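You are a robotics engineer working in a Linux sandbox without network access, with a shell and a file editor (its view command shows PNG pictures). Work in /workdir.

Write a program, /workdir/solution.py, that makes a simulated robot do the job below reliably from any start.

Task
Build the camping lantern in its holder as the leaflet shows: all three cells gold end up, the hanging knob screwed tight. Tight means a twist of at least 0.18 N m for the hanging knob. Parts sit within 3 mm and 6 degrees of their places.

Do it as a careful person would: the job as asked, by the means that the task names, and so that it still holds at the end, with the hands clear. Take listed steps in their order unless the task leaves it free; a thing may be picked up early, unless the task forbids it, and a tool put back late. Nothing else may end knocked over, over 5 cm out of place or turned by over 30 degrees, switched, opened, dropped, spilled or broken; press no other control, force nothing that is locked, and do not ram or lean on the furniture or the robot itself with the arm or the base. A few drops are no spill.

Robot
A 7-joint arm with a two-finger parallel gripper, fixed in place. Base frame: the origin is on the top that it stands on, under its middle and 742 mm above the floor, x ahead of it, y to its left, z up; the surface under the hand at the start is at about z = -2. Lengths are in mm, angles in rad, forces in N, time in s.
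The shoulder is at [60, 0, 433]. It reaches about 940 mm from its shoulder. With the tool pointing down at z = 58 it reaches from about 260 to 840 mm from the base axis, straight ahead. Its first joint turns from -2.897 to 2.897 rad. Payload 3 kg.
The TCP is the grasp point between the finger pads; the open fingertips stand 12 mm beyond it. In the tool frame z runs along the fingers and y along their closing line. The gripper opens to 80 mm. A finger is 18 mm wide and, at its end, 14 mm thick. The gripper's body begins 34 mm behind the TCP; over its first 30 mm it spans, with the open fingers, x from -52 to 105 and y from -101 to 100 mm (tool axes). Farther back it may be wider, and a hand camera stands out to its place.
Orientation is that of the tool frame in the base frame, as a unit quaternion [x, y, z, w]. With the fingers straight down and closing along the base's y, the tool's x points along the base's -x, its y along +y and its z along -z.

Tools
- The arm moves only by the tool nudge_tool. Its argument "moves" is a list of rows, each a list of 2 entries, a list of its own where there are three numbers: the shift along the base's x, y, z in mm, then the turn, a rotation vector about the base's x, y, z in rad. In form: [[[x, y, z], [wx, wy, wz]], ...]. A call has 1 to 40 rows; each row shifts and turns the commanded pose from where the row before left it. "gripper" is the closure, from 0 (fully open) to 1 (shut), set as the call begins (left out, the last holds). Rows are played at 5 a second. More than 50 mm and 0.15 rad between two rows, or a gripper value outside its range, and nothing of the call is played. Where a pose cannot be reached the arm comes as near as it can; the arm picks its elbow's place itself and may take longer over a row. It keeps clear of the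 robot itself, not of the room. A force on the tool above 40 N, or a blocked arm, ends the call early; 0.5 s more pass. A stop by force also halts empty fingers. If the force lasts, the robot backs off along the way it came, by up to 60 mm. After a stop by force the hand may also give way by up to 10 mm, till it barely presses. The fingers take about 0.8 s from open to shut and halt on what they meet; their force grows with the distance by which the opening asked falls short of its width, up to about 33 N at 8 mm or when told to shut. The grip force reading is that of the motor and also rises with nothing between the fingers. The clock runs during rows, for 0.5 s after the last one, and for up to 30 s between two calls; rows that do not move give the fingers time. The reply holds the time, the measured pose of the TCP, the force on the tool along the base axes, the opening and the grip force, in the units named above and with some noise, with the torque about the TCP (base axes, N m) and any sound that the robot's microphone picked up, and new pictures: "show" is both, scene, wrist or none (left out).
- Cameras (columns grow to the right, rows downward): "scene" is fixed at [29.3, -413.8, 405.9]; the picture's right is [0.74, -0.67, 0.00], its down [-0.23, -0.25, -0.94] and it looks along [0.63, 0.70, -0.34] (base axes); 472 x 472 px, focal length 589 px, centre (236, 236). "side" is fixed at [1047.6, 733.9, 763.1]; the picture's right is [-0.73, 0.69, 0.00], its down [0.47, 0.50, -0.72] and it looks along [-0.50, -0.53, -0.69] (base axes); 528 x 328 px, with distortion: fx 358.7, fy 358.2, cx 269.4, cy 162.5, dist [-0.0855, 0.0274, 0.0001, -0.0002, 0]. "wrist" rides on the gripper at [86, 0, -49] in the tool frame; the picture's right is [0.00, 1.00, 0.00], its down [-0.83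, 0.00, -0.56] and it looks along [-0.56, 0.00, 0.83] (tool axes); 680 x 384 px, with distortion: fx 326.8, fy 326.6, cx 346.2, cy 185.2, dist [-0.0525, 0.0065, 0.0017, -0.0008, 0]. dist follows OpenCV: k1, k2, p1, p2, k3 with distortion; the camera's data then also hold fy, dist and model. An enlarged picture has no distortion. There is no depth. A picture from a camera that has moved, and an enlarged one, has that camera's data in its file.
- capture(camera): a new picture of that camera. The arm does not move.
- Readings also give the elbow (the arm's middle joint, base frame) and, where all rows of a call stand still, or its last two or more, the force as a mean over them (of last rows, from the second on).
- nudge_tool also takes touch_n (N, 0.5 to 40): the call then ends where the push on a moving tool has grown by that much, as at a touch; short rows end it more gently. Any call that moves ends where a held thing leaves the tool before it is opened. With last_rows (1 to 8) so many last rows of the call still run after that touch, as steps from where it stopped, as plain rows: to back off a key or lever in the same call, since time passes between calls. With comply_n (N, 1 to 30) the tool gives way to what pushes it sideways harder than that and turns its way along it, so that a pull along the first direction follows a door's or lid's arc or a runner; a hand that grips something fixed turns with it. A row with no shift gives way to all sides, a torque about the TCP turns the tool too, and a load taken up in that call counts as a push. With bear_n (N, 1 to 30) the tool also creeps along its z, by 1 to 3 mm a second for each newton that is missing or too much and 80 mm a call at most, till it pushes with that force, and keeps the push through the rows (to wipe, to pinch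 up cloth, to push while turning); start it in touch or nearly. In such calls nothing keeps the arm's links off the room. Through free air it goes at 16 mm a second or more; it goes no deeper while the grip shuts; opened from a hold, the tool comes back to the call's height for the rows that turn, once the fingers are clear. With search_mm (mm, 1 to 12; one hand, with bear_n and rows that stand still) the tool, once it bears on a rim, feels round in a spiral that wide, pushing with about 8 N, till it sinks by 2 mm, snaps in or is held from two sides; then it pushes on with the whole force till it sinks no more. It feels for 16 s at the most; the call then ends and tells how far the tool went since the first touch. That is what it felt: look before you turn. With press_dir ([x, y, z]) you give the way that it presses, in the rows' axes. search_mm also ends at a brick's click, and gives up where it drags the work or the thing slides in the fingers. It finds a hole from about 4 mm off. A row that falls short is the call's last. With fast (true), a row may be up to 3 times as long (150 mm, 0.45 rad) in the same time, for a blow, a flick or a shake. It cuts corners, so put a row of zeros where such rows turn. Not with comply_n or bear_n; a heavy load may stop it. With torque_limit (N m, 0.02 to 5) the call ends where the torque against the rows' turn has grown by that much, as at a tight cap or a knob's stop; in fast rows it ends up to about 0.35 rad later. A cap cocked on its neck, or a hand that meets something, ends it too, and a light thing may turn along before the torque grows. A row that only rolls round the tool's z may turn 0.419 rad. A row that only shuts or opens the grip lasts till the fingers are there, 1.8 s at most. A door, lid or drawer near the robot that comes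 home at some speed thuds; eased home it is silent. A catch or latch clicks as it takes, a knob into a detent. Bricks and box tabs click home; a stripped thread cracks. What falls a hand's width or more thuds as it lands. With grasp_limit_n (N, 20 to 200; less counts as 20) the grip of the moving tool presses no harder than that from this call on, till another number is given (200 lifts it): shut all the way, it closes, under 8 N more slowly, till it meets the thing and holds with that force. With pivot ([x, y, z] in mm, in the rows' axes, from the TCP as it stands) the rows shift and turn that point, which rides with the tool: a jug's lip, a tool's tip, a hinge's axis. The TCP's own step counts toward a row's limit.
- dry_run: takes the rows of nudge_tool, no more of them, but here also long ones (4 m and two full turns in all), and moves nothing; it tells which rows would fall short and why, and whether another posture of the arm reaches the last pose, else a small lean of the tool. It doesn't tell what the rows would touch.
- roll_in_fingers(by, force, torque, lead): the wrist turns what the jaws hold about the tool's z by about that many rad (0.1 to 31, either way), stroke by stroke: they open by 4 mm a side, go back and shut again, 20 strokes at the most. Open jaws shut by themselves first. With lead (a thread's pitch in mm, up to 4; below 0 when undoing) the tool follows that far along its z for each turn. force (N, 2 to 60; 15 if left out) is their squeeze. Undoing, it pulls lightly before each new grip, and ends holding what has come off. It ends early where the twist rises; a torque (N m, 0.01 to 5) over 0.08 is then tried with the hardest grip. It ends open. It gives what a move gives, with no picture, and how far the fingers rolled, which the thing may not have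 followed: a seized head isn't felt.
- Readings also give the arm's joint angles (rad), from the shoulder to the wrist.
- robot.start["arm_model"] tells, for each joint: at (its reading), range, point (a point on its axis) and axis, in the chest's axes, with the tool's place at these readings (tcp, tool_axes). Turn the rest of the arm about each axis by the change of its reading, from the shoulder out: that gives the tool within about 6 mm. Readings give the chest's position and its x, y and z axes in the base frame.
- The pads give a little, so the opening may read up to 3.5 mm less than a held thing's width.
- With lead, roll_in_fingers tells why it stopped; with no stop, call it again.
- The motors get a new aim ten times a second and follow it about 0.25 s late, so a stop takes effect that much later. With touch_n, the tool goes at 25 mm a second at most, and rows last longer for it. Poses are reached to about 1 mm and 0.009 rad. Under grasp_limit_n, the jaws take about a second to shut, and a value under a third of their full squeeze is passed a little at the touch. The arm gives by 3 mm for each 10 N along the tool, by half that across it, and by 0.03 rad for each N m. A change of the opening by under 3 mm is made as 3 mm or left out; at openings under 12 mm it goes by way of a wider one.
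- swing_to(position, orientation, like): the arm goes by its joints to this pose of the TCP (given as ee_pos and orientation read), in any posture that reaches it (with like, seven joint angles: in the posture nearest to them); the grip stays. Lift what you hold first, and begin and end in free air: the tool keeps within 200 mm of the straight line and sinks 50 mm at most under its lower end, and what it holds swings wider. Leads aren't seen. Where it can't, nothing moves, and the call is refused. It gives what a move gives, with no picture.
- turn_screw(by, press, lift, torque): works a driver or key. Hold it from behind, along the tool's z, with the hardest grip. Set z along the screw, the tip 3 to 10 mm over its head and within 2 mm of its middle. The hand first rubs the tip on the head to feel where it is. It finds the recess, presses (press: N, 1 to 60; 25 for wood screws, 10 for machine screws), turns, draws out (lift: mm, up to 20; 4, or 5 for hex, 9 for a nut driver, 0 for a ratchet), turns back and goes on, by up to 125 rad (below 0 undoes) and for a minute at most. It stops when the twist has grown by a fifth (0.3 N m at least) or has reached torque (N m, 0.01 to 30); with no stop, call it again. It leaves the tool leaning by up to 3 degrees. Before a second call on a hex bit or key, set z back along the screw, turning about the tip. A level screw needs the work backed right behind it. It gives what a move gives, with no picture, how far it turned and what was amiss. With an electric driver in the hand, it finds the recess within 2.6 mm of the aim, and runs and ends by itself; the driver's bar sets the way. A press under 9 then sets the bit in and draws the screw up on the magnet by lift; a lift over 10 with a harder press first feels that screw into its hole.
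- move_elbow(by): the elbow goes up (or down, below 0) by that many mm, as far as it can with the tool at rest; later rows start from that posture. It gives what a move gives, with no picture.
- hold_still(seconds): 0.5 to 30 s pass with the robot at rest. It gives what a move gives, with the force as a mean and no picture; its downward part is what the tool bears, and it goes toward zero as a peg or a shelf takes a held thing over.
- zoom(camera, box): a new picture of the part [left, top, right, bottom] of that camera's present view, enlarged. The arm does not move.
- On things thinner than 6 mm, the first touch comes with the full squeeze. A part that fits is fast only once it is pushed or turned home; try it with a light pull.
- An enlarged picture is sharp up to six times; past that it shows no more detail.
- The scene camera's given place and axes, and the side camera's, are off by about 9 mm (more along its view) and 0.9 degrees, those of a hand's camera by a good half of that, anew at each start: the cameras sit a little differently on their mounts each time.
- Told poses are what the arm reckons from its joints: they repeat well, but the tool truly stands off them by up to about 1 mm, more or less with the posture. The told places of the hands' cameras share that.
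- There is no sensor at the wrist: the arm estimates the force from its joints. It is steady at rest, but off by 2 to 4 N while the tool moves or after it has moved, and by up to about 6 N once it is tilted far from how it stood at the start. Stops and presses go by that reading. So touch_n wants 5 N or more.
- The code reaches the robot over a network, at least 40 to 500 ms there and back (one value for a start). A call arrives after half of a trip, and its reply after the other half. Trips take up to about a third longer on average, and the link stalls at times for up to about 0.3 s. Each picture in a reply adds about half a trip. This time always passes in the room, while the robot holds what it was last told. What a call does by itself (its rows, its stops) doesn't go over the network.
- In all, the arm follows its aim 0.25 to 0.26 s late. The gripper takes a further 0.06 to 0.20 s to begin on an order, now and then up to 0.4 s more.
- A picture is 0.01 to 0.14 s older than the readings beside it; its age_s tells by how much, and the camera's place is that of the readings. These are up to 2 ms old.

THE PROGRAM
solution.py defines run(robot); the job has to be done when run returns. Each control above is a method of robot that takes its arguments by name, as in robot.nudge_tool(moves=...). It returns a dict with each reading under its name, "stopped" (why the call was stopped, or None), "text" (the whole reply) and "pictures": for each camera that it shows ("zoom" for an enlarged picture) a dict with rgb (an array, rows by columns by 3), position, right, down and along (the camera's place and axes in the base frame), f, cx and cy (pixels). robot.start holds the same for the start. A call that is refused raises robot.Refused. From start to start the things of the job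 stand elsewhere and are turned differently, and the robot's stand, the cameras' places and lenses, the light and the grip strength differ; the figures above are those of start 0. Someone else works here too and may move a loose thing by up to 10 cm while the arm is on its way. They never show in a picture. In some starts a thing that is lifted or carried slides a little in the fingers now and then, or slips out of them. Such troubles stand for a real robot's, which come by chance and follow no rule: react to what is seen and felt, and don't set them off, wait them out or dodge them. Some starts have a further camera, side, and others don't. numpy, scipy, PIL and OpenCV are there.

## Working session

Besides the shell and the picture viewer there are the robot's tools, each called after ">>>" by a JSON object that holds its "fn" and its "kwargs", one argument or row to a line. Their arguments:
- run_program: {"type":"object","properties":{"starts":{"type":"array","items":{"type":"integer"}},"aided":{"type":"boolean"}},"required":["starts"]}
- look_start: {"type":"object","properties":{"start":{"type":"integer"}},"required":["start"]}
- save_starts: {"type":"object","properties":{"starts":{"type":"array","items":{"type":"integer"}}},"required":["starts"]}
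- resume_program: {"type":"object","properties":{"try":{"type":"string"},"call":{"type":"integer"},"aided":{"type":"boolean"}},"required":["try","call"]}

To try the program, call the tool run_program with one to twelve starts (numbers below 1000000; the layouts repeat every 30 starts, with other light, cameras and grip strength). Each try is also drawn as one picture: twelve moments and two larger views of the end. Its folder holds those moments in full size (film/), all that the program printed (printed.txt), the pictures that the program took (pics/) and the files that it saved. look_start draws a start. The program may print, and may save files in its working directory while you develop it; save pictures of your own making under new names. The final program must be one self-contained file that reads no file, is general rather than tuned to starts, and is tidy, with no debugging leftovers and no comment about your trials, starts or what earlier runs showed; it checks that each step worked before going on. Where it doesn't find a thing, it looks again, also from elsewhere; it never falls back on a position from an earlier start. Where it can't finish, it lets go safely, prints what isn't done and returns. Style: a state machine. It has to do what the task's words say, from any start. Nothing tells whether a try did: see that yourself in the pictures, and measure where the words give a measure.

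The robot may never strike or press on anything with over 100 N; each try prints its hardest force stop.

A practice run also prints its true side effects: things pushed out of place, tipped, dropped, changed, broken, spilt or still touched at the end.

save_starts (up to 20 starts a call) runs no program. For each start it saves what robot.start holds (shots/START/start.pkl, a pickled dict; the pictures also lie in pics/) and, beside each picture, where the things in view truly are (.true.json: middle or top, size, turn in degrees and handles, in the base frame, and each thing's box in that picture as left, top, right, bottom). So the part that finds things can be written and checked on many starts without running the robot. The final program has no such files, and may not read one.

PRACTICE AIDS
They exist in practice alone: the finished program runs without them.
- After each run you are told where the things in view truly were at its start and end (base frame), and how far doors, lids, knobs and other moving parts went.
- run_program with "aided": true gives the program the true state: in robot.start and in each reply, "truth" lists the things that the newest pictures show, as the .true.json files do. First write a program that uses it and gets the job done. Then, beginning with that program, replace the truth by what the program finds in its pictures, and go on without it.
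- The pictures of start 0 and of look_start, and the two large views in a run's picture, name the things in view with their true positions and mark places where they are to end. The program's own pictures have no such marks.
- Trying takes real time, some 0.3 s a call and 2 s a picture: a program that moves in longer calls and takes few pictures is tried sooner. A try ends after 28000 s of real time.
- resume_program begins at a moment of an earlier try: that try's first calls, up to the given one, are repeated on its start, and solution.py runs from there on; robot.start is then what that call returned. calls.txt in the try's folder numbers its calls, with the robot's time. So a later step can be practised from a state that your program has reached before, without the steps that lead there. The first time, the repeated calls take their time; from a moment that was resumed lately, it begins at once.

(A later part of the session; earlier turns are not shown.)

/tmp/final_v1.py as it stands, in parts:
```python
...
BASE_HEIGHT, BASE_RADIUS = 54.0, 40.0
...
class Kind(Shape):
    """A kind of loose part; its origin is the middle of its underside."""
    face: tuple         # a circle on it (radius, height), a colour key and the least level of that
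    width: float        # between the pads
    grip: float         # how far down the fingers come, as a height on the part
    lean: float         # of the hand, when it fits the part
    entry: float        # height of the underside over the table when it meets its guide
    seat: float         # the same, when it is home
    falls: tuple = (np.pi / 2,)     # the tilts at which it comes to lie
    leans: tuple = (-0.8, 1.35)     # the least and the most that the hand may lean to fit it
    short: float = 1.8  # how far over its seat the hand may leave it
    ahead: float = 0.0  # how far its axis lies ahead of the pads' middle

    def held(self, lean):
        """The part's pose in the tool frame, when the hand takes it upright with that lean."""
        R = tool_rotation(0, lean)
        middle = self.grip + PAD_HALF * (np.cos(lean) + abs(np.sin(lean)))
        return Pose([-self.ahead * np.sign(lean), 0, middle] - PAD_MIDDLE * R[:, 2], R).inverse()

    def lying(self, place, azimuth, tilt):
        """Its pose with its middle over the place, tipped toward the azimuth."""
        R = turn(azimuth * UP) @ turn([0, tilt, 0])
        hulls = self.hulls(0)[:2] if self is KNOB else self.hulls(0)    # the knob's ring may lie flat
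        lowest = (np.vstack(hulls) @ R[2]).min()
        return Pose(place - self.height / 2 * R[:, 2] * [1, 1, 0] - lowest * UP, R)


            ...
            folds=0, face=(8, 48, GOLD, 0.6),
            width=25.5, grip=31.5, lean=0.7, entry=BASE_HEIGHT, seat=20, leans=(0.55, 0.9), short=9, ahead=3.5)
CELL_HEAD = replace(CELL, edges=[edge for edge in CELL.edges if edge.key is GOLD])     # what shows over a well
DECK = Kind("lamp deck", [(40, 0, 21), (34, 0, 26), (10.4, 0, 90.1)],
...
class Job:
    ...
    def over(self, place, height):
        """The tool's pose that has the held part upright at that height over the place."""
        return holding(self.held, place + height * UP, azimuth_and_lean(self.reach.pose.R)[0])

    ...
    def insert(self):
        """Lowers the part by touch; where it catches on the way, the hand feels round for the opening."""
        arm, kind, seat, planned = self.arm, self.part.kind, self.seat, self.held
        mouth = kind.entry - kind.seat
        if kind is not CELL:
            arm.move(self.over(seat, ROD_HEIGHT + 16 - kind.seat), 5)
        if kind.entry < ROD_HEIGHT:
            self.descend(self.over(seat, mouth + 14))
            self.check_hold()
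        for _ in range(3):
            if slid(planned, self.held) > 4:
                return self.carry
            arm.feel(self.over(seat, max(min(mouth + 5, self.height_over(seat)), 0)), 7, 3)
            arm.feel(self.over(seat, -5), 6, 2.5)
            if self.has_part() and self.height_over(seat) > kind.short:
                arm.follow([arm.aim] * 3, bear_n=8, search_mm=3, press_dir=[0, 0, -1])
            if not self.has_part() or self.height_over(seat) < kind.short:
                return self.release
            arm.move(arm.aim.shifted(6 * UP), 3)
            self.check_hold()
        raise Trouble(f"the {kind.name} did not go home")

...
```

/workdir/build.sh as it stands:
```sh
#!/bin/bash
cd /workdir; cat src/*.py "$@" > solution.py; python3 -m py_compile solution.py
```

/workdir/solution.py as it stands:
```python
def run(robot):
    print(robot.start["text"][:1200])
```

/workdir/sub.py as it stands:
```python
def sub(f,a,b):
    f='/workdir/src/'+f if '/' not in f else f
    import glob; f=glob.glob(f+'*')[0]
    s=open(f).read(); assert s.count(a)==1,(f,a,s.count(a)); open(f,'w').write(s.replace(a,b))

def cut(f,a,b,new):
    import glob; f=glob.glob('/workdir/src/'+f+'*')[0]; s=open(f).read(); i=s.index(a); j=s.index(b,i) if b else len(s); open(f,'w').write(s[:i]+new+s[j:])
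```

```bash
cd /workdir; cp /tmp/final_v1.py solution.py; grep -B8 -A8 "passed its limit" runs/023_start48/log.txt runs/024_start47/log.txt -h | cut -c1-220; grep -h -B4 -A1 "DOWN cell" runs/034_start7?/log.txt | cut -c1-200
```

```text
  hold slid 0.90
  see 60 cell [222.97 455.86 110.97] d(fwd,left,up) [-0.06  0.06  0.04] tilt [0.05 0.04] m0.90 w0.76 s0.76
STATE insert
   #61 nudge 14 {'touch_n': 8} t89 [217.4 488.6 110.9] F [-0.8 -1.9 -0.1] g 25.1  
  hold steady 0.80
  hold slid 0.80
  see 62 cell [216.17 493.9   64.5 ] d(fwd,left,up) [-0.18 -0.09 -0.01] tilt [0.03 0.01] m0.80 w0.55 s0.76
   #63 nudge 3 {'touch_n': 7} t91 [217.1 488.3 102. ] F [-0.4  0.6  1.3] g 25.1  
   #64 nudge 18 {'touch_n': 6} t95 [217.  488.7  65.9] F [-1.7 -2.   1. ] g 25.1  stops so far: 1, the hardest at 46 N | stopped in row 18: the force on the tool passed its limit at 46 N (the readings are from after the 
  DOWN cell [-0.69  0.3   2.83]
STATE release
   #65 nudge 2 {'gripper': 0.58125} t97 [217.1 488.6  65.9] F [-0.9 -1.5  0.2] g 33.1  stops so far: 1, the hardest at 46 N
   #66 nudge 4  t98 [217.2 488.3 121.4] F [-0.6 -0.7 -0.4] g 33.1  stops so far: 1, the hardest at 46 N
STATE verify
  see 67 cell [216.24 493.98  17.17] d(fwd,left,up) [0.   0.22 0.19] tilt [0. 0.] m0.60 w0.00 s1.00
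VERIFY cell 0.19
   #68 nudge 3  t100 [223.8 449.8 156.9] F [-0.9 -0.6 -0.3] g 33.1  stops so far: 1, the hardest at 46 N
--
  see 90 cell [453.78 229.37 105.7 ] d(fwd,left,up) [ 0.16  0.13 -0.05] tilt [-0.01 -0.01] m0.94 w0.91 s0.75
STATE insert
   #91 nudge 14 {'touch_n': 8} t137 [440.2 259.3 106. ] F [-1.2 -1.1 -0.4] g 25.2  
  hold steady 0.97
  see 92 cell [437.14 264.44  59.36] d(fwd,left,up) [-0.25 -0.01  0.02] tilt [-0.04 -0.04] m0.97 w0.86 s0.75
   #93 nudge 4 {'touch_n': 7} t139 [439.5 259.6  96.5] F [-0.7 -0.8  0.5] g 25.2  
   #94 nudge 18 {'touch_n': 6} t140 [439.5 260.   89.3] F [-0.6 -0.3 -0.8] g 25.2  stopped in row 5: touch
  DOWN cell [-0.4   0.62 31.24]
   #95 nudge 3 {'bear_n': 8, 'search_mm': 3, 'press_dir': [0, 0, -1]} t146 [438.8 260.5  60.9] F [ 0.  -0.6  0. ] g 25.2  the tool went since the first touch: [-1.2, 0.6, 0.1] | stops so far: 1, the hardest at 40 N | sto
  SEARCH cell [-1.    1.06  2.83]
STATE release
   #96 nudge 2 {'gripper': 0.58125} t148 [438.9 260.5  60.9] F [ 0.1 -0.1 -0.4] g 33.2  stops so far: 1, the hardest at 40 N
   #97 nudge 4  t149 [438.5 260.  115.8] F [ 0.4  0.1 -0.3] g 33.2  stops so far: 1, the hardest at 40 N
STATE verify
  see 98 cell [436.41 264.4   11.3 ] d(fwd,left,up) [ 0.81  0.39 -0.16] tilt [0. 0.] m0.53 w0.00 s1.00
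VERIFY cell -0.16
   #99 nudge 3  t151 [456.5 223.8 151.8] F [-0.5  1.2  0.2] g 33.2  stops so far: 1, the hardest at 40 N
  hold slid 0.90
  see 94 cell [418.68 295.06  58.93] d(fwd,left,up) [-0.15 -0.05  0.01] tilt [-0.21 -0.24] m0.90 s0.76
   #95 nudge 4 {'touch_n': 7} t146 [413.7 295.5  97.3] F [ 2.1 -1.9  2.6] g 25.1  
   #96 nudge 18 {'touch_n': 6} t150 [413.9 295.5  60.3] F [ 3.2 -1.7  3.1] g 25.1  stopped in row 18: touch
  DOWN cell [ 1.   -0.05  1.59]
STATE release
--
  hold slid 0.91
  see 127 cell [437.51 263.44  58.85] d(fwd,left,up) [-0.5   0.1  -0.02] tilt [-0.12  0.23] m0.90 s0.76
   #128 nudge 3 {'touch_n': 7} t205 [439.4 258.2  97.4] F [-1.  -0.5  0.4] g 25.1  
   #129 nudge 18 {'touch_n': 6} t209 [440.  258.8  60.6] F [ 0.6 -1.  -0.6] g 25.1  stopped in row 18: touch
  DOWN cell [0.28 0.6  1.73]
STATE release
--
  hold slid 0.90
  see 185 cell [455.13 296.02  58.73] d(fwd,left,up) [-0.27 -0.08 -0.02] tilt [0.09 0.16] m0.91 s0.75
   #186 nudge 3 {'touch_n': 7} t308 [458.8 298.1  97.7] F [-1.2 -1.   3.5] g 25.1  
   #187 nudge 18 {'touch_n': 6} t309 [458.  298.1  90.4] F [-1.  -1.2  3.4] g 25.1  stopped in row 5: touch
  DOWN cell [-0.58 -0.07 31.61]
   #188 nudge 3 {'bear_n': 8, 'search_mm': 3, 'press_dir': [0, 0, -1]} t314 [458.  297.4  60.4] F [-1.  -0.8  2.1] g 25.1  the tool went since the first touch: [-0.4, -0.8, -30.0] | stopped in row 3: 
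--
  hold slid 0.85
  see 92 cell [421.94 293.86  64.58] d(fwd,left,up) [-0.   -0.02 -0.01] tilt [-0.07 -0.18] m0.86 s0.76
   #93 nudge 3 {'touch_n': 7} t127 [418.2 298.3 102.3] F [-0.1 -0.2  0. ] g 25.1  
   #94 nudge 18 {'touch_n': 6} t131 [419.1 298.3  65.8] F [ 0.  -0.7  0.9] g 25.1  stopped in row 18: touch
  DOWN cell [0.25 0.59 1.76]
STATE release
--
  hold steady 0.99
  see 126 cell [441.59 263.32  63.97] d(fwd,left,up) [0.06 0.   0.04] tilt [ 0.04 -0.09] m0.99 s0.75
   #127 nudge 4 {'touch_n': 7} t184 [444.2 257.9 102.7] F [-2.5  0.1  0.9] g 25.0  
   #128 nudge 18 {'touch_n': 6} t189 [445.2 258.   65.6] F [-1.8  0.4 -0.1] g 25.0  stopped in row 18: touch
  DOWN cell [0.88 0.29 1.22]
STATE release
--
  hold slid 0.90
  see 160 cell [459.49 294.34  64.45] d(fwd,left,up) [-0.12 -0.13  0.01] tilt [0.05 0.17] m0.90 s0.76
   #161 nudge 4 {'touch_n': 7} t240 [463.9 296.5 102.4] F [-0.1  0.6  0.2] g 25.1  
   #162 nudge 18 {'touch_n': 6} t244 [463.6 296.3  65.8] F [-0.9  1.2  0.6] g 25.1  stopped in row 18: touch
  DOWN cell [ 0.44 -0.26  1.75]
STATE release
```

```bash
cd /workdir; python3 - <<'EOF'
from sub import *
sub('c_','''    short: float = 1.8  # how far over its seat the hand may leave it
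''','''    press: float = 5.0  # how far under its seat the hand aims it
    short: float = 1.8  # how far over its seat the hand may leave it
''')
sub('c_','''            width=25.5, grip=31.5, lean=0.7, entry=BASE_HEIGHT, seat=20, leans=(0.55, 0.9), short=9, ahead=3.5)''',
'''            width=25.5, grip=31.5, lean=0.7, entry=BASE_HEIGHT, seat=20, leans=(0.55, 0.9),
            press=0, short=9, ahead=3.5)''')
sub('i_','self.over(seat, -5), 6, 2.5)','self.over(seat, -kind.press), 6, 2.5)')
EOF
./build.sh dev.py dev_x.py
```

```text
(no output)
```

>>> {"fn": "run_program", "kwargs": {
  "starts": [84,85,86,87,88,89,90,91,92,93,94,95]
}}

```text
start 84: the program ran to its end; ended at 687 s after 329 calls; force stops 0; side effects: none; picture: runs/036_start84/film.png
truly, at the start (base frame, mm): large cell middle [153.0, 655.0, 24.0], turned -120.0 degrees; large cell middle [387.0, 733.0, 24.0], turned -170.0 degrees; large cell middle [331.0, 637.0, 24.0], turned -140.0 degrees; lamp deck middle [283.0, 751.0, 44.0], turned -33.0 degrees; diffuser tube middle [433.0, 611.0, 32.0], turned -77.0 degrees; lantern globe middle [189.0, 408.0, 34.0], turned 8.0 degrees; lantern hood middle [41.0, 600.0, 9.0], turned -149.0 degrees; hanging knob middle [55.0, 479.0, 16.0], turned -158.0 degrees; lantern base middle [256.0, 563.0, 92.0], turned -133.0 degrees
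truly, at the end (base frame, mm): large cell middle [251.0, 542.0, 44.0], turned -82.0 degrees; large cell middle [276.0, 568.0, 44.0], turned -97.0 degrees; large cell middle [241.0, 578.0, 44.0], turned 15.0 degrees; lamp deck middle [256.0, 564.0, 98.0], turned -34.0 degrees; diffuser tube middle [256.0, 564.0, 108.0], turned -63.0 degrees; lantern globe middle [256.0, 564.0, 110.0], turned 7.0 degrees; lantern hood middle [256.0, 564.0, 155.0], turned -165.0 degrees; hanging knob middle [256.0, 563.0, 182.0], turned 131.0 degrees; lantern base middle [256.0, 563.0, 92.0], turned -134.0 degrees
The lantern is built.

start 85: the program ran to its end; ended at 698 s after 332 calls; force stops 0; side effects: none; picture: runs/036_start85/film.png
truly, at the start (base frame, mm): large cell middle [665.0, 34.0, 24.0], turned -72.0 degrees; large cell middle [320.0, 190.0, 24.0], turned 9.0 degrees; large cell middle [323.0, 84.0, 24.0], turned 125.0 degrees; lamp deck middle [542.0, 231.0, 44.0], turned -109.0 degrees; diffuser tube middle [635.0, 287.0, 32.0], turned 1.0 degrees; lantern globe middle [544.0, -81.0, 34.0], turned 166.0 degrees; lantern hood middle [798.0, 153.0, 9.0], turned -103.0 degrees; hanging knob middle [620.0, -42.0, 16.0], turned 90.0 degrees; lantern leaflet middle [434.0, 462.0, 132.0], turned 3.0 degrees; lantern base middle [451.0, 113.0, 92.0], turned 3.0 degrees
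truly, at the end (base frame, mm): large cell middle [432.0, 123.0, 44.0], turned 113.0 degrees; large cell middle [451.0, 92.0, 44.0], turned -119.0 degrees; large cell middle [469.0, 124.0, 44.0], turned -111.0 degrees; lamp deck middle [451.0, 114.0, 98.0], turned -125.0 degrees; diffuser tube middle [451.0, 114.0, 108.0], turned -15.0 degrees; lantern globe middle [451.0, 113.0, 110.0], turned -162.0 degrees; lantern hood middle [450.0, 113.0, 155.0], turned -106.0 degrees; hanging knob middle [451.0, 113.0, 182.0], turned 69.0 degrees; lantern base middle [451.0, 113.0, 92.0], turned 2.0 degrees; lantern leaflet middle [434.0, 462.0, 132.0], turned 3.0 degrees
The lantern is built.

start 86: the program ran to its end; ended at 1070 s after 528 calls; force stops 0; side effects: none; picture: runs/036_start86/film.png
truly, at the start (base frame, mm): large cell middle [496.0, 61.0, 20.0], turned -57.0 degrees; large cell middle [413.0, 342.0, 20.0], turned 126.0 degrees; large cell middle [476.0, 318.0, 20.0], turned 1.0 degrees; lamp deck middle [187.0, 138.0, 40.0], turned -133.0 degrees; diffuser tube middle [685.0, 267.0, 29.0], turned 125.0 degrees; lantern globe middle [684.0, 346.0, 30.0], turned -143.0 degrees; lantern hood middle [663.0, 79.0, 5.0], turned 78.0 degrees; hanging knob middle [799.0, 129.0, 12.0], turned 73.0 degrees; lantern base middle [546.0, 222.0, 89.0], turned 6.0 degrees
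truly, at the end (base frame, mm): large cell middle [547.0, 200.0, 40.0], turned -146.0 degrees; large cell middle [563.0, 233.0, 40.0], turned 120.0 degrees; large cell middle [528.0, 231.0, 40.0], turned 148.0 degrees; lamp deck middle [546.0, 222.0, 94.0], turned 61.0 degrees; diffuser tube middle [546.0, 222.0, 105.0], turned 120.0 degrees; lantern globe middle [546.0, 221.0, 106.0], turned -147.0 degrees; lantern hood middle [545.0, 222.0, 151.0], turned 46.0 degrees; hanging knob middle [546.0, 222.0, 178.0], turned 56.0 degrees; lantern base middle [546.0, 222.0, 89.0], turned 4.0 degrees
carry: a swing ended early (the held thing left the tool; the commanded pose is now the measured one)
set_down: a swing ended early (the held thing left the tool; the commanded pose is now the measured one)
grip: the way up ended early (stopped in row 6: the held thing left the tool; the commanded pose is now the measured one)
The lantern is built.

start 87: the program ran to its end; ended at 796 s after 351 calls; force stops 0; side effects: none; picture: runs/036_start87/film.png
truly, at the start (base frame, mm): large cell middle [677.0, 130.0, 18.0], turned -166.0 degrees; large cell middle [828.0, 141.0, 18.0], turned 122.0 degrees; large cell middle [734.0, 183.0, 18.0], turned -166.0 degrees; lamp deck middle [676.0, 301.0, 38.0], turned -12.0 degrees; diffuser tube middle [533.0, 413.0, 27.0], turned 77.0 degrees; lantern globe middle [428.0, 75.0, 28.0], turned 108.0 degrees; lantern hood middle [269.0, 67.0, 3.0], turned -158.0 degrees; hanging knob middle [362.0, 176.0, 10.0], turned -113.0 degrees; lantern base middle [571.0, 191.0, 87.0], turned -178.0 degrees
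truly, at the end (base frame, mm): large cell middle [570.0, 212.0, 38.0], turned -36.0 degrees; large cell middle [553.0, 179.0, 38.0], turned 109.0 degrees; large cell middle [589.0, 181.0, 38.0], turned -132.0 degrees; lamp deck middle [570.0, 191.0, 92.0], turned -11.0 degrees; diffuser tube middle [570.0, 191.0, 102.0], turned 64.0 degrees; lantern globe middle [570.0, 192.0, 104.0], turned 124.0 degrees; lantern hood middle [570.0, 191.0, 149.0], turned -51.0 degrees; hanging knob middle [571.0, 190.0, 176.0], turned -159.0 degrees; lantern base middle [571.0, 190.0, 87.0], turned -177.0 degrees
grip: the lamp deck is no longer where it was
The lantern is built.

start 88: the program ran to its end; ended at 723 s after 353 calls; force stops 1, the hardest at 40 N; side effects: none; picture: runs/036_start88/film.png
truly, at the start (base frame, mm): large cell middle [408.0, 506.0, 22.0], turned 78.0 degrees; large cell middle [667.0, 458.0, 22.0], turned 156.0 degrees; large cell middle [566.0, 479.0, 22.0], turned -11.0 degrees; lamp deck middle [501.0, 551.0, 42.0], turned -64.0 degrees; diffuser tube middle [327.0, 296.0, 30.0], turned 106.0 degrees; lantern globe middle [417.0, 138.0, 32.0], turned 172.0 degrees; lantern hood middle [617.0, 291.0, 7.0], turned 162.0 degrees; hanging knob middle [231.0, 272.0, 14.0], turned -165.0 degrees
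truly, at the end (base frame, mm): large cell middle [501.0, 376.0, 42.0], turned -84.0 degrees; large cell middle [465.0, 382.0, 42.0], turned 30.0 degrees; large cell middle [476.0, 349.0, 42.0], turned -60.0 degrees; lamp deck middle [480.0, 369.0, 96.0], turned -80.0 degrees; diffuser tube middle [480.0, 370.0, 106.0], turned 59.0 degrees; lantern globe middle [480.0, 369.0, 108.0], turned -175.0 degrees; lantern hood middle [481.0, 369.0, 153.0], turned 161.0 degrees; hanging knob middle [480.0, 369.0, 180.0], turned 130.0 degrees; lantern base middle [480.0, 369.0, 90.0], turned -132.0 degrees
grip: the way up ended early (stopped in row 5: the held thing left the tool; the commanded pose is now the measured one)
The lantern is built.

start 89: the program ran to its end; ended at 763 s after 368 calls; force stops 0; side effects: none; picture: runs/036_start89/film.png
truly, at the start (base frame, mm): large cell middle [355.0, 189.0, 17.0], turned -138.0 degrees; large cell middle [692.0, 373.0, 17.0], turned 60.0 degrees; large cell middle [585.0, 225.0, 17.0], turned 58.0 degrees; lamp deck middle [806.0, 349.0, 37.0], turned -101.0 degrees; diffuser tube middle [547.0, 444.0, 26.0], turned 142.0 degrees; lantern globe middle [483.0, 135.0, 27.0], turned 160.0 degrees; lantern hood middle [322.0, 336.0, 2.0], turned 4.0 degrees; hanging knob middle [246.0, 399.0, 9.0], turned -18.0 degrees
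truly, at the end (base frame, mm): large cell middle [505.0, 324.0, 37.0], turned -54.0 degrees; large cell middle [541.0, 318.0, 37.0], turned -56.0 degrees; large cell middle [518.0, 290.0, 37.0], turned 94.0 degrees; lamp deck middle [521.0, 311.0, 91.0], turned 170.0 degrees; diffuser tube middle [521.0, 311.0, 101.0], turned 128.0 degrees; lantern globe middle [520.0, 311.0, 103.0], turned 146.0 degrees; lantern hood middle [521.0, 311.0, 148.0], turned -9.0 degrees; hanging knob middle [521.0, 311.0, 175.0], turned -82.0 degrees; lantern base middle [521.0, 311.0, 86.0], turned -129.0 degrees
The lantern is built.

start 90: the program ran to its end; ended at 962 s after 343 calls; force stops 0; side effects: none; picture: runs/036_start90/film.png
truly, at the start (base frame, mm): large cell middle [377.0, 231.0, 20.0], turned -133.0 degrees; large cell middle [693.0, 408.0, 20.0], turned -146.0 degrees; large cell middle [786.0, 293.0, 20.0], turned 38.0 degrees; lamp deck middle [819.0, 400.0, 41.0], turned -56.0 degrees; diffuser tube middle [586.0, 15.0, 29.0], turned -30.0 degrees; lantern globe middle [710.0, 133.0, 30.0], turned 168.0 degrees; lantern hood middle [462.0, -50.0, 5.0], turned 159.0 degrees; hanging knob middle [325.0, 154.0, 12.0], turned -39.0 degrees; lantern base middle [602.0, 216.0, 89.0], turned -140.0 degrees
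truly, at the end (base frame, mm): large cell middle [589.0, 232.0, 40.0], turned -14.0 degrees; large cell middle [595.0, 196.0, 40.0], turned -25.0 degrees; large cell middle [623.0, 219.0, 40.0], turned 133.0 degrees; lamp deck middle [603.0, 216.0, 95.0], turned 170.0 degrees; diffuser tube middle [603.0, 216.0, 105.0], turned -14.0 degrees; lantern globe middle [603.0, 216.0, 106.0], turned -175.0 degrees; lantern hood middle [602.0, 215.0, 151.0], turned -166.0 degrees; hanging knob middle [602.0, 216.0, 178.0], turned -86.0 degrees; lantern base middle [602.0, 216.0, 89.0], turned -139.0 degrees; lantern leaflet middle [879.0, 22.0, 128.0], turned -147.0 degrees
The lantern is built.

start 91: the program ran to its end; ended at 713 s after 349 calls; force stops 1, the hardest at 54 N; side effects: none; picture: runs/036_start91/film.png
truly, at the start (base frame, mm): large cell middle [632.0, 253.0, 23.0], turned -58.0 degrees; large cell middle [622.0, 53.0, 23.0], turned -33.0 degrees; large cell middle [675.0, 43.0, 23.0], turned -165.0 degrees; lamp deck middle [820.0, 171.0, 43.0], turned 81.0 degrees; diffuser tube middle [552.0, 48.0, 32.0], turned -33.0 degrees; lantern globe middle [495.0, 266.0, 33.0], turned -128.0 degrees; lantern hood middle [230.0, 268.0, 8.0], turned -18.0 degrees; hanging knob middle [382.0, 235.0, 15.0], turned -47.0 degrees; lantern leaflet middle [467.0, -156.0, 131.0], turned 169.0 degrees; lantern base middle [529.0, 135.0, 92.0], turned 179.0 degrees
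truly, at the end (base frame, mm): large cell middle [547.0, 124.0, 43.0], turned -89.0 degrees; large cell middle [529.0, 156.0, 43.0], turned 49.0 degrees; large cell middle [510.0, 125.0, 43.0], turned 136.0 degrees; lamp deck middle [529.0, 135.0, 97.0], turned 82.0 degrees; diffuser tube middle [530.0, 135.0, 107.0], turned -14.0 degrees; lantern globe middle [529.0, 135.0, 109.0], turned -142.0 degrees; lantern hood middle [528.0, 135.0, 154.0], turned -60.0 degrees; hanging knob middle [528.0, 135.0, 181.0], turned -97.0 degrees; lantern base middle [528.0, 135.0, 92.0], turned 179.0 degrees; lantern leaflet middle [467.0, -156.0, 131.0], turned 169.0 degrees
grip: the cell is no longer where it was
The lantern is built.

start 92: the program ran to its end; ended at 638 s after 328 calls; force stops 0; side effects: none; picture: runs/036_start92/film.png
truly, at the start (base frame, mm): large cell middle [621.0, 344.0, 22.0], turned 60.0 degrees; large cell middle [767.0, 289.0, 22.0], turned 22.0 degrees; large cell middle [636.0, 286.0, 22.0], turned -148.0 degrees; lamp deck middle [703.0, 477.0, 43.0], turned 46.0 degrees; diffuser tube middle [583.0, 404.0, 31.0], turned -18.0 degrees; lantern globe middle [496.0, 150.0, 32.0], turned 127.0 degrees; lantern hood middle [310.0, 208.0, 7.0], turned 161.0 degrees; hanging knob middle [337.0, 382.0, 14.0], turned 170.0 degrees; lantern leaflet middle [584.0, -10.0, 130.0], turned -173.0 degrees; lantern base middle [461.0, 298.0, 91.0], turned -175.0 degrees
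truly, at the end (base frame, mm): large cell middle [481.0, 289.0, 42.0], turned 78.0 degrees; large cell middle [444.0, 286.0, 42.0], turned -11.0 degrees; large cell middle [460.0, 319.0, 42.0], turned -12.0 degrees; lamp deck middle [461.0, 297.0, 97.0], turned 60.0 degrees; diffuser tube middle [461.0, 298.0, 107.0], turned -21.0 degrees; lantern globe middle [460.0, 297.0, 108.0], turned 140.0 degrees; lantern hood middle [461.0, 298.0, 153.0], turned 159.0 degrees; hanging knob middle [461.0, 298.0, 180.0], turned 117.0 degrees; lantern base middle [461.0, 298.0, 91.0], turned -176.0 degrees; lantern leaflet middle [584.0, -10.0, 130.0], turned -173.0 degrees
The lantern is built.

start 93: the program ran to its end; ended at 521 s after 332 calls; force stops 0; side effects: none; picture: runs/036_start93/film.png
truly, at the start (base frame, mm): large cell middle [544.0, 86.0, 23.0], turned -95.0 degrees; large cell middle [337.0, 177.0, 23.0], turned -60.0 degrees; large cell middle [443.0, 272.0, 23.0], turned -149.0 degrees; lamp deck middle [343.0, 449.0, 43.0], turned 85.0 degrees; diffuser tube middle [653.0, 56.0, 31.0], turned -111.0 degrees; lantern globe middle [345.0, 297.0, 33.0], turned 58.0 degrees; lantern hood middle [717.0, 317.0, 8.0], turned 110.0 degrees; hanging knob middle [808.0, 81.0, 15.0], turned -104.0 degrees; lantern base middle [557.0, 225.0, 91.0], turned -2.0 degrees
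truly, at the end (base frame, mm): large cell middle [158.0, 165.0, 11.0], turned 107.0 degrees; large cell middle [556.0, 204.0, 43.0], turned 66.0 degrees; large cell middle [539.0, 236.0, 43.0], turned 23.0 degrees; lamp deck middle [343.0, 449.0, 43.0], turned 85.0 degrees; diffuser tube middle [416.0, 84.0, 31.0], turned -111.0 degrees; lantern globe middle [337.0, 302.0, 33.0], turned 52.0 degrees; lantern hood middle [717.0, 317.0, 8.0], turned 110.0 degrees; hanging knob middle [808.0, 81.0, 15.0], turned -104.0 degrees
carry: a swing ended early (the held thing left the tool; the commanded pose is now the measured one)
verify: the cell is not in its place
carry: a swing ended early (the held thing left the tool; the commanded pose is now the measured one)
verify: the cell is not in its place
set_down: a swing ended early (the held thing left the tool; the commanded pose is now the measured one)
inspect: the hand cannot get at the cell
inspect: the hand cannot get at the cell
inspect: the hand cannot get at the cell
inspect: the hand cannot get at the cell
Not done: cell, lamp deck, diffuser tube, globe, hood, hanging knob

start 94: the program ran to its end; ended at 773 s after 373 calls; force stops 1, the hardest at 40 N; side effects: none; picture: runs/036_start94/film.png
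truly, at the start (base frame, mm): large cell middle [496.0, 345.0, 23.0], turned 111.0 degrees; large cell middle [569.0, 406.0, 23.0], turned 80.0 degrees; large cell middle [723.0, 287.0, 23.0], turned -159.0 degrees; lamp deck middle [769.0, 389.0, 43.0], turned -64.0 degrees; diffuser tube middle [799.0, 202.0, 31.0], turned -12.0 degrees; lantern globe middle [482.0, 77.0, 33.0], turned 100.0 degrees; lantern hood middle [358.0, -78.0, 8.0], turned -44.0 degrees; hanging knob middle [433.0, 222.0, 15.0], turned 97.0 degrees; lantern base middle [583.0, 182.0, 91.0], turned -137.0 degrees; lantern leaflet middle [822.0, -20.0, 131.0], turned -133.0 degrees
truly, at the end (base frame, mm): large cell middle [570.0, 198.0, 43.0], turned -136.0 degrees; large cell middle [577.0, 162.0, 43.0], turned -153.0 degrees; large cell middle [604.0, 187.0, 43.0], turned -67.0 degrees; lamp deck middle [583.0, 182.0, 97.0], turned 152.0 degrees; diffuser tube middle [582.0, 182.0, 107.0], turned -15.0 degrees; lantern globe middle [583.0, 182.0, 109.0], turned 112.0 degrees; lantern hood middle [583.0, 182.0, 154.0], turned 0.0 degrees; hanging knob middle [583.0, 182.0, 181.0], turned 55.0 degrees; lantern base middle [583.0, 182.0, 91.0], turned -138.0 degrees; lantern leaflet middle [822.0, -20.0, 131.0], turned -133.0 degrees
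grip: the cell is no longer where it was
grip: the way up ended early (stopped in row 6: the held thing left the tool; the commanded pose is now the measured one)
The lantern is built.

start 95: the program ran to its end; ended at 720 s after 329 calls; force stops 0; side effects: none; picture: runs/036_start95/film.png
truly, at the start (base frame, mm): large cell middle [610.0, -145.0, 23.0], turned -52.0 degrees; large cell middle [521.0, -361.0, 23.0], turned 85.0 degrees; large cell middle [640.0, -310.0, 23.0], turned -125.0 degrees; lamp deck middle [713.0, -430.0, 44.0], turned -102.0 degrees; diffuser tube middle [619.0, 24.0, 32.0], turned -147.0 degrees; lantern globe middle [421.0, 109.0, 33.0], turned 1.0 degrees; lantern hood middle [439.0, -306.0, 8.0], turned 136.0 degrees; hanging knob middle [419.0, -18.0, 15.0], turned 86.0 degrees; lantern base middle [526.0, -209.0, 92.0], turned 137.0 degrees
truly, at the end (base frame, mm): large cell middle [505.0, -204.0, 43.0], turned 139.0 degrees; large cell middle [540.0, -193.0, 43.0], turned 138.0 degrees; large cell middle [531.0, -229.0, 43.0], turned -65.0 degrees; lamp deck middle [526.0, -209.0, 98.0], turned -85.0 degrees; diffuser tube middle [527.0, -209.0, 108.0], turned -177.0 degrees; lantern globe middle [526.0, -209.0, 109.0], turned -42.0 degrees; lantern hood middle [526.0, -209.0, 154.0], turned 150.0 degrees; hanging knob middle [526.0, -209.0, 181.0], turned 20.0 degrees; lantern base middle [526.0, -209.0, 92.0], turned 136.0 degrees; lantern leaflet middle [376.0, -478.0, 131.0], turned 134.0 degrees
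The lantern is built.
```

```bash
cd /workdir; for s in 88 91 94; do echo == $s; grep -B5 -A2 "passed its limit" runs/036_start$s/log.txt | cut -c1-260; done; grep -h "DOWN cell" runs/036_*/log.txt | awk '{printf "%s ", $NF}'; echo; grep -c SEARCH runs/036_*/log.txt | tr '\n' ' '; cat story.sh; ./story.sh runs/036_start93 | cut -c1-200
```

```text
== 88
  hold slid 0.89
  see 97 cell [463.65 382.34  63.51] d(fwd,left,up) [-0.28 -0.06  0.06] tilt [-0.1  -0.02] m0.87 s0.77
   #98 nudge 4 {'touch_n': 7} t137 [459.3 384.8 103.9] F [-1.5  2.2  0.1] g 24.9  
   #99 nudge 16 {'touch_n': 6} t139 [459.2 385.   95.9] F [-0.9  2.4 -0.9] g 24.9  stopped in row 5: touch
  DOWN cell [ 0.24  0.05 30.72]
   #100 nudge 3 {'bear_n': 8, 'search_mm': 3, 'press_dir': [0, 0, -1]} t152 [459.9 382.5  65. ] F [0.3 3.6 1.2] g 24.9  the tool went since the first touch: [0.4, -2.5, 0.1] | stops so far: 1, the hardest at 40 N | stopped in row 3: the force on the tool passe
  SEARCH cell [ 0.6  -2.22 -0.22]
STATE release
== 91
  hold steady 0.98
  see 121 cell [510.41 123.41  64.85] d(fwd,left,up) [-0.1  -0.02  0.01] tilt [0.15 0.13] m0.98 s0.76
   #122 nudge 4 {'touch_n': 7} t177 [507.4 118.9 102.8] F [ 0.7 -0.8 -1.4] g 25.1  
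   #123 nudge 16 {'touch_n': 6} t178 [507.5 119.3  96.3] F [ 1.5 -1.6 -3. ] g 25.1  stopped in row 5: touch
  DOWN cell [-0.03 -0.33 31.73]
   #124 nudge 3 {'bear_n': 8, 'search_mm': 3, 'press_dir': [0, 0, -1]} t186 [509.  121.6  66.9] F [ 0.2 -1.8  0.3] g 25.1  the tool went since the first touch: [1.0, 2.2, 0.1] | stops so far: 1, the hardest at 54 N | stopped in row 3: the force on the tool pas
  SEARCH cell [1.17 1.88 2.31]
STATE release
== 94
  hold steady 0.94
  see 116 cell [568.2  199.65  68.73] d(fwd,left,up) [ 0.02 -0.01  0.  ] tilt [ 0.03 -0.27] m0.94 s0.65
   #117 nudge 4 {'touch_n': 7} t175 [562.8 200.5 107.1] F [ 0.  -0.9  1.9] g 25.1  
   #118 nudge 16 {'touch_n': 6} t177 [563.2 201.1  99.4] F [-0.2  0.7  0.2] g 25.1  stopped in row 6: touch
  DOWN cell [-0.11  0.42 31.  ]
   #119 nudge 3 {'bear_n': 8, 'search_mm': 3, 'press_dir': [0, 0, -1]} t185 [563.3 200.7  67. ] F [1.7 1.9 1.8] g 25.1  the tool went since the first touch: [-0.1, -0.3, 0.0] | stops so far: 1, the hardest at 40 N | stopped in row 3: the force on the tool pass
  SEARCH cell [ 0.    0.09 -1.4 ]
STATE release
1.27] 31.43] 32.65] 0.69] ] 31.05] 1.89] 2.44] 6.45 1.39 7.54 1.86 1.91 1.93] 1.39] 1.52] 2.01] 30.72] 0.76] 0.21] 1.53] 1.29] ] 1.62] ] 32.85] 31.73] 2.33] 2.25] 2.48] 2.02] 2.84] 1.69] 6.75 31.07] 2.24 ] 31.45] 31.45] 2.26] ] 31.16] 
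runs/036_start84/log.txt:2 runs/036_start85/log.txt:2 runs/036_start86/log.txt:1 runs/036_start87/log.txt:0 runs/036_start88/log.txt:1 runs/036_start89/log.txt:0 runs/036_start90/log.txt:3 runs/036_start91/log.txt:1 runs/036_start92/log.txt:0 runs/036_start93/log.txt:1 runs/036_start94/log.txt:3 runs/036_start95/log.txt:2 #!/bin/bash
for f in "$@"; do echo == $f; grep -E 'DROPPED|TROUBLE|FOUND|GRIP|SETDOWN' $f/log.txt | awk '/^GRIP/{g=1} g' | sed 's/DROPPED/D/; s/TROUBLE //; s/\.0\b//g; s/FOUND \(.*\) \[.*\]/F \1/; s/GRIP \([a-z ]*\) \[[^]]*\] \[ *[^ ]* *\([^]]*\)\].*/G \1 \2/; s/SETDOWN.*/S/; s/lamp //; s/hanging //; s/ tube//; s/stopped in row//; s/the //g' | cut -c1-48 | uniq | paste -sd'|' | cut -c1-1300; done
== runs/036_start93
G cell 0.7 |a swing ended early (held thing left tool; comma|cell is not in its place|F cell 1.57|G cell 0.7 |a swing ended early (held thing left tool; comma|cell is not in its place|F cell 1.57|F ce
```

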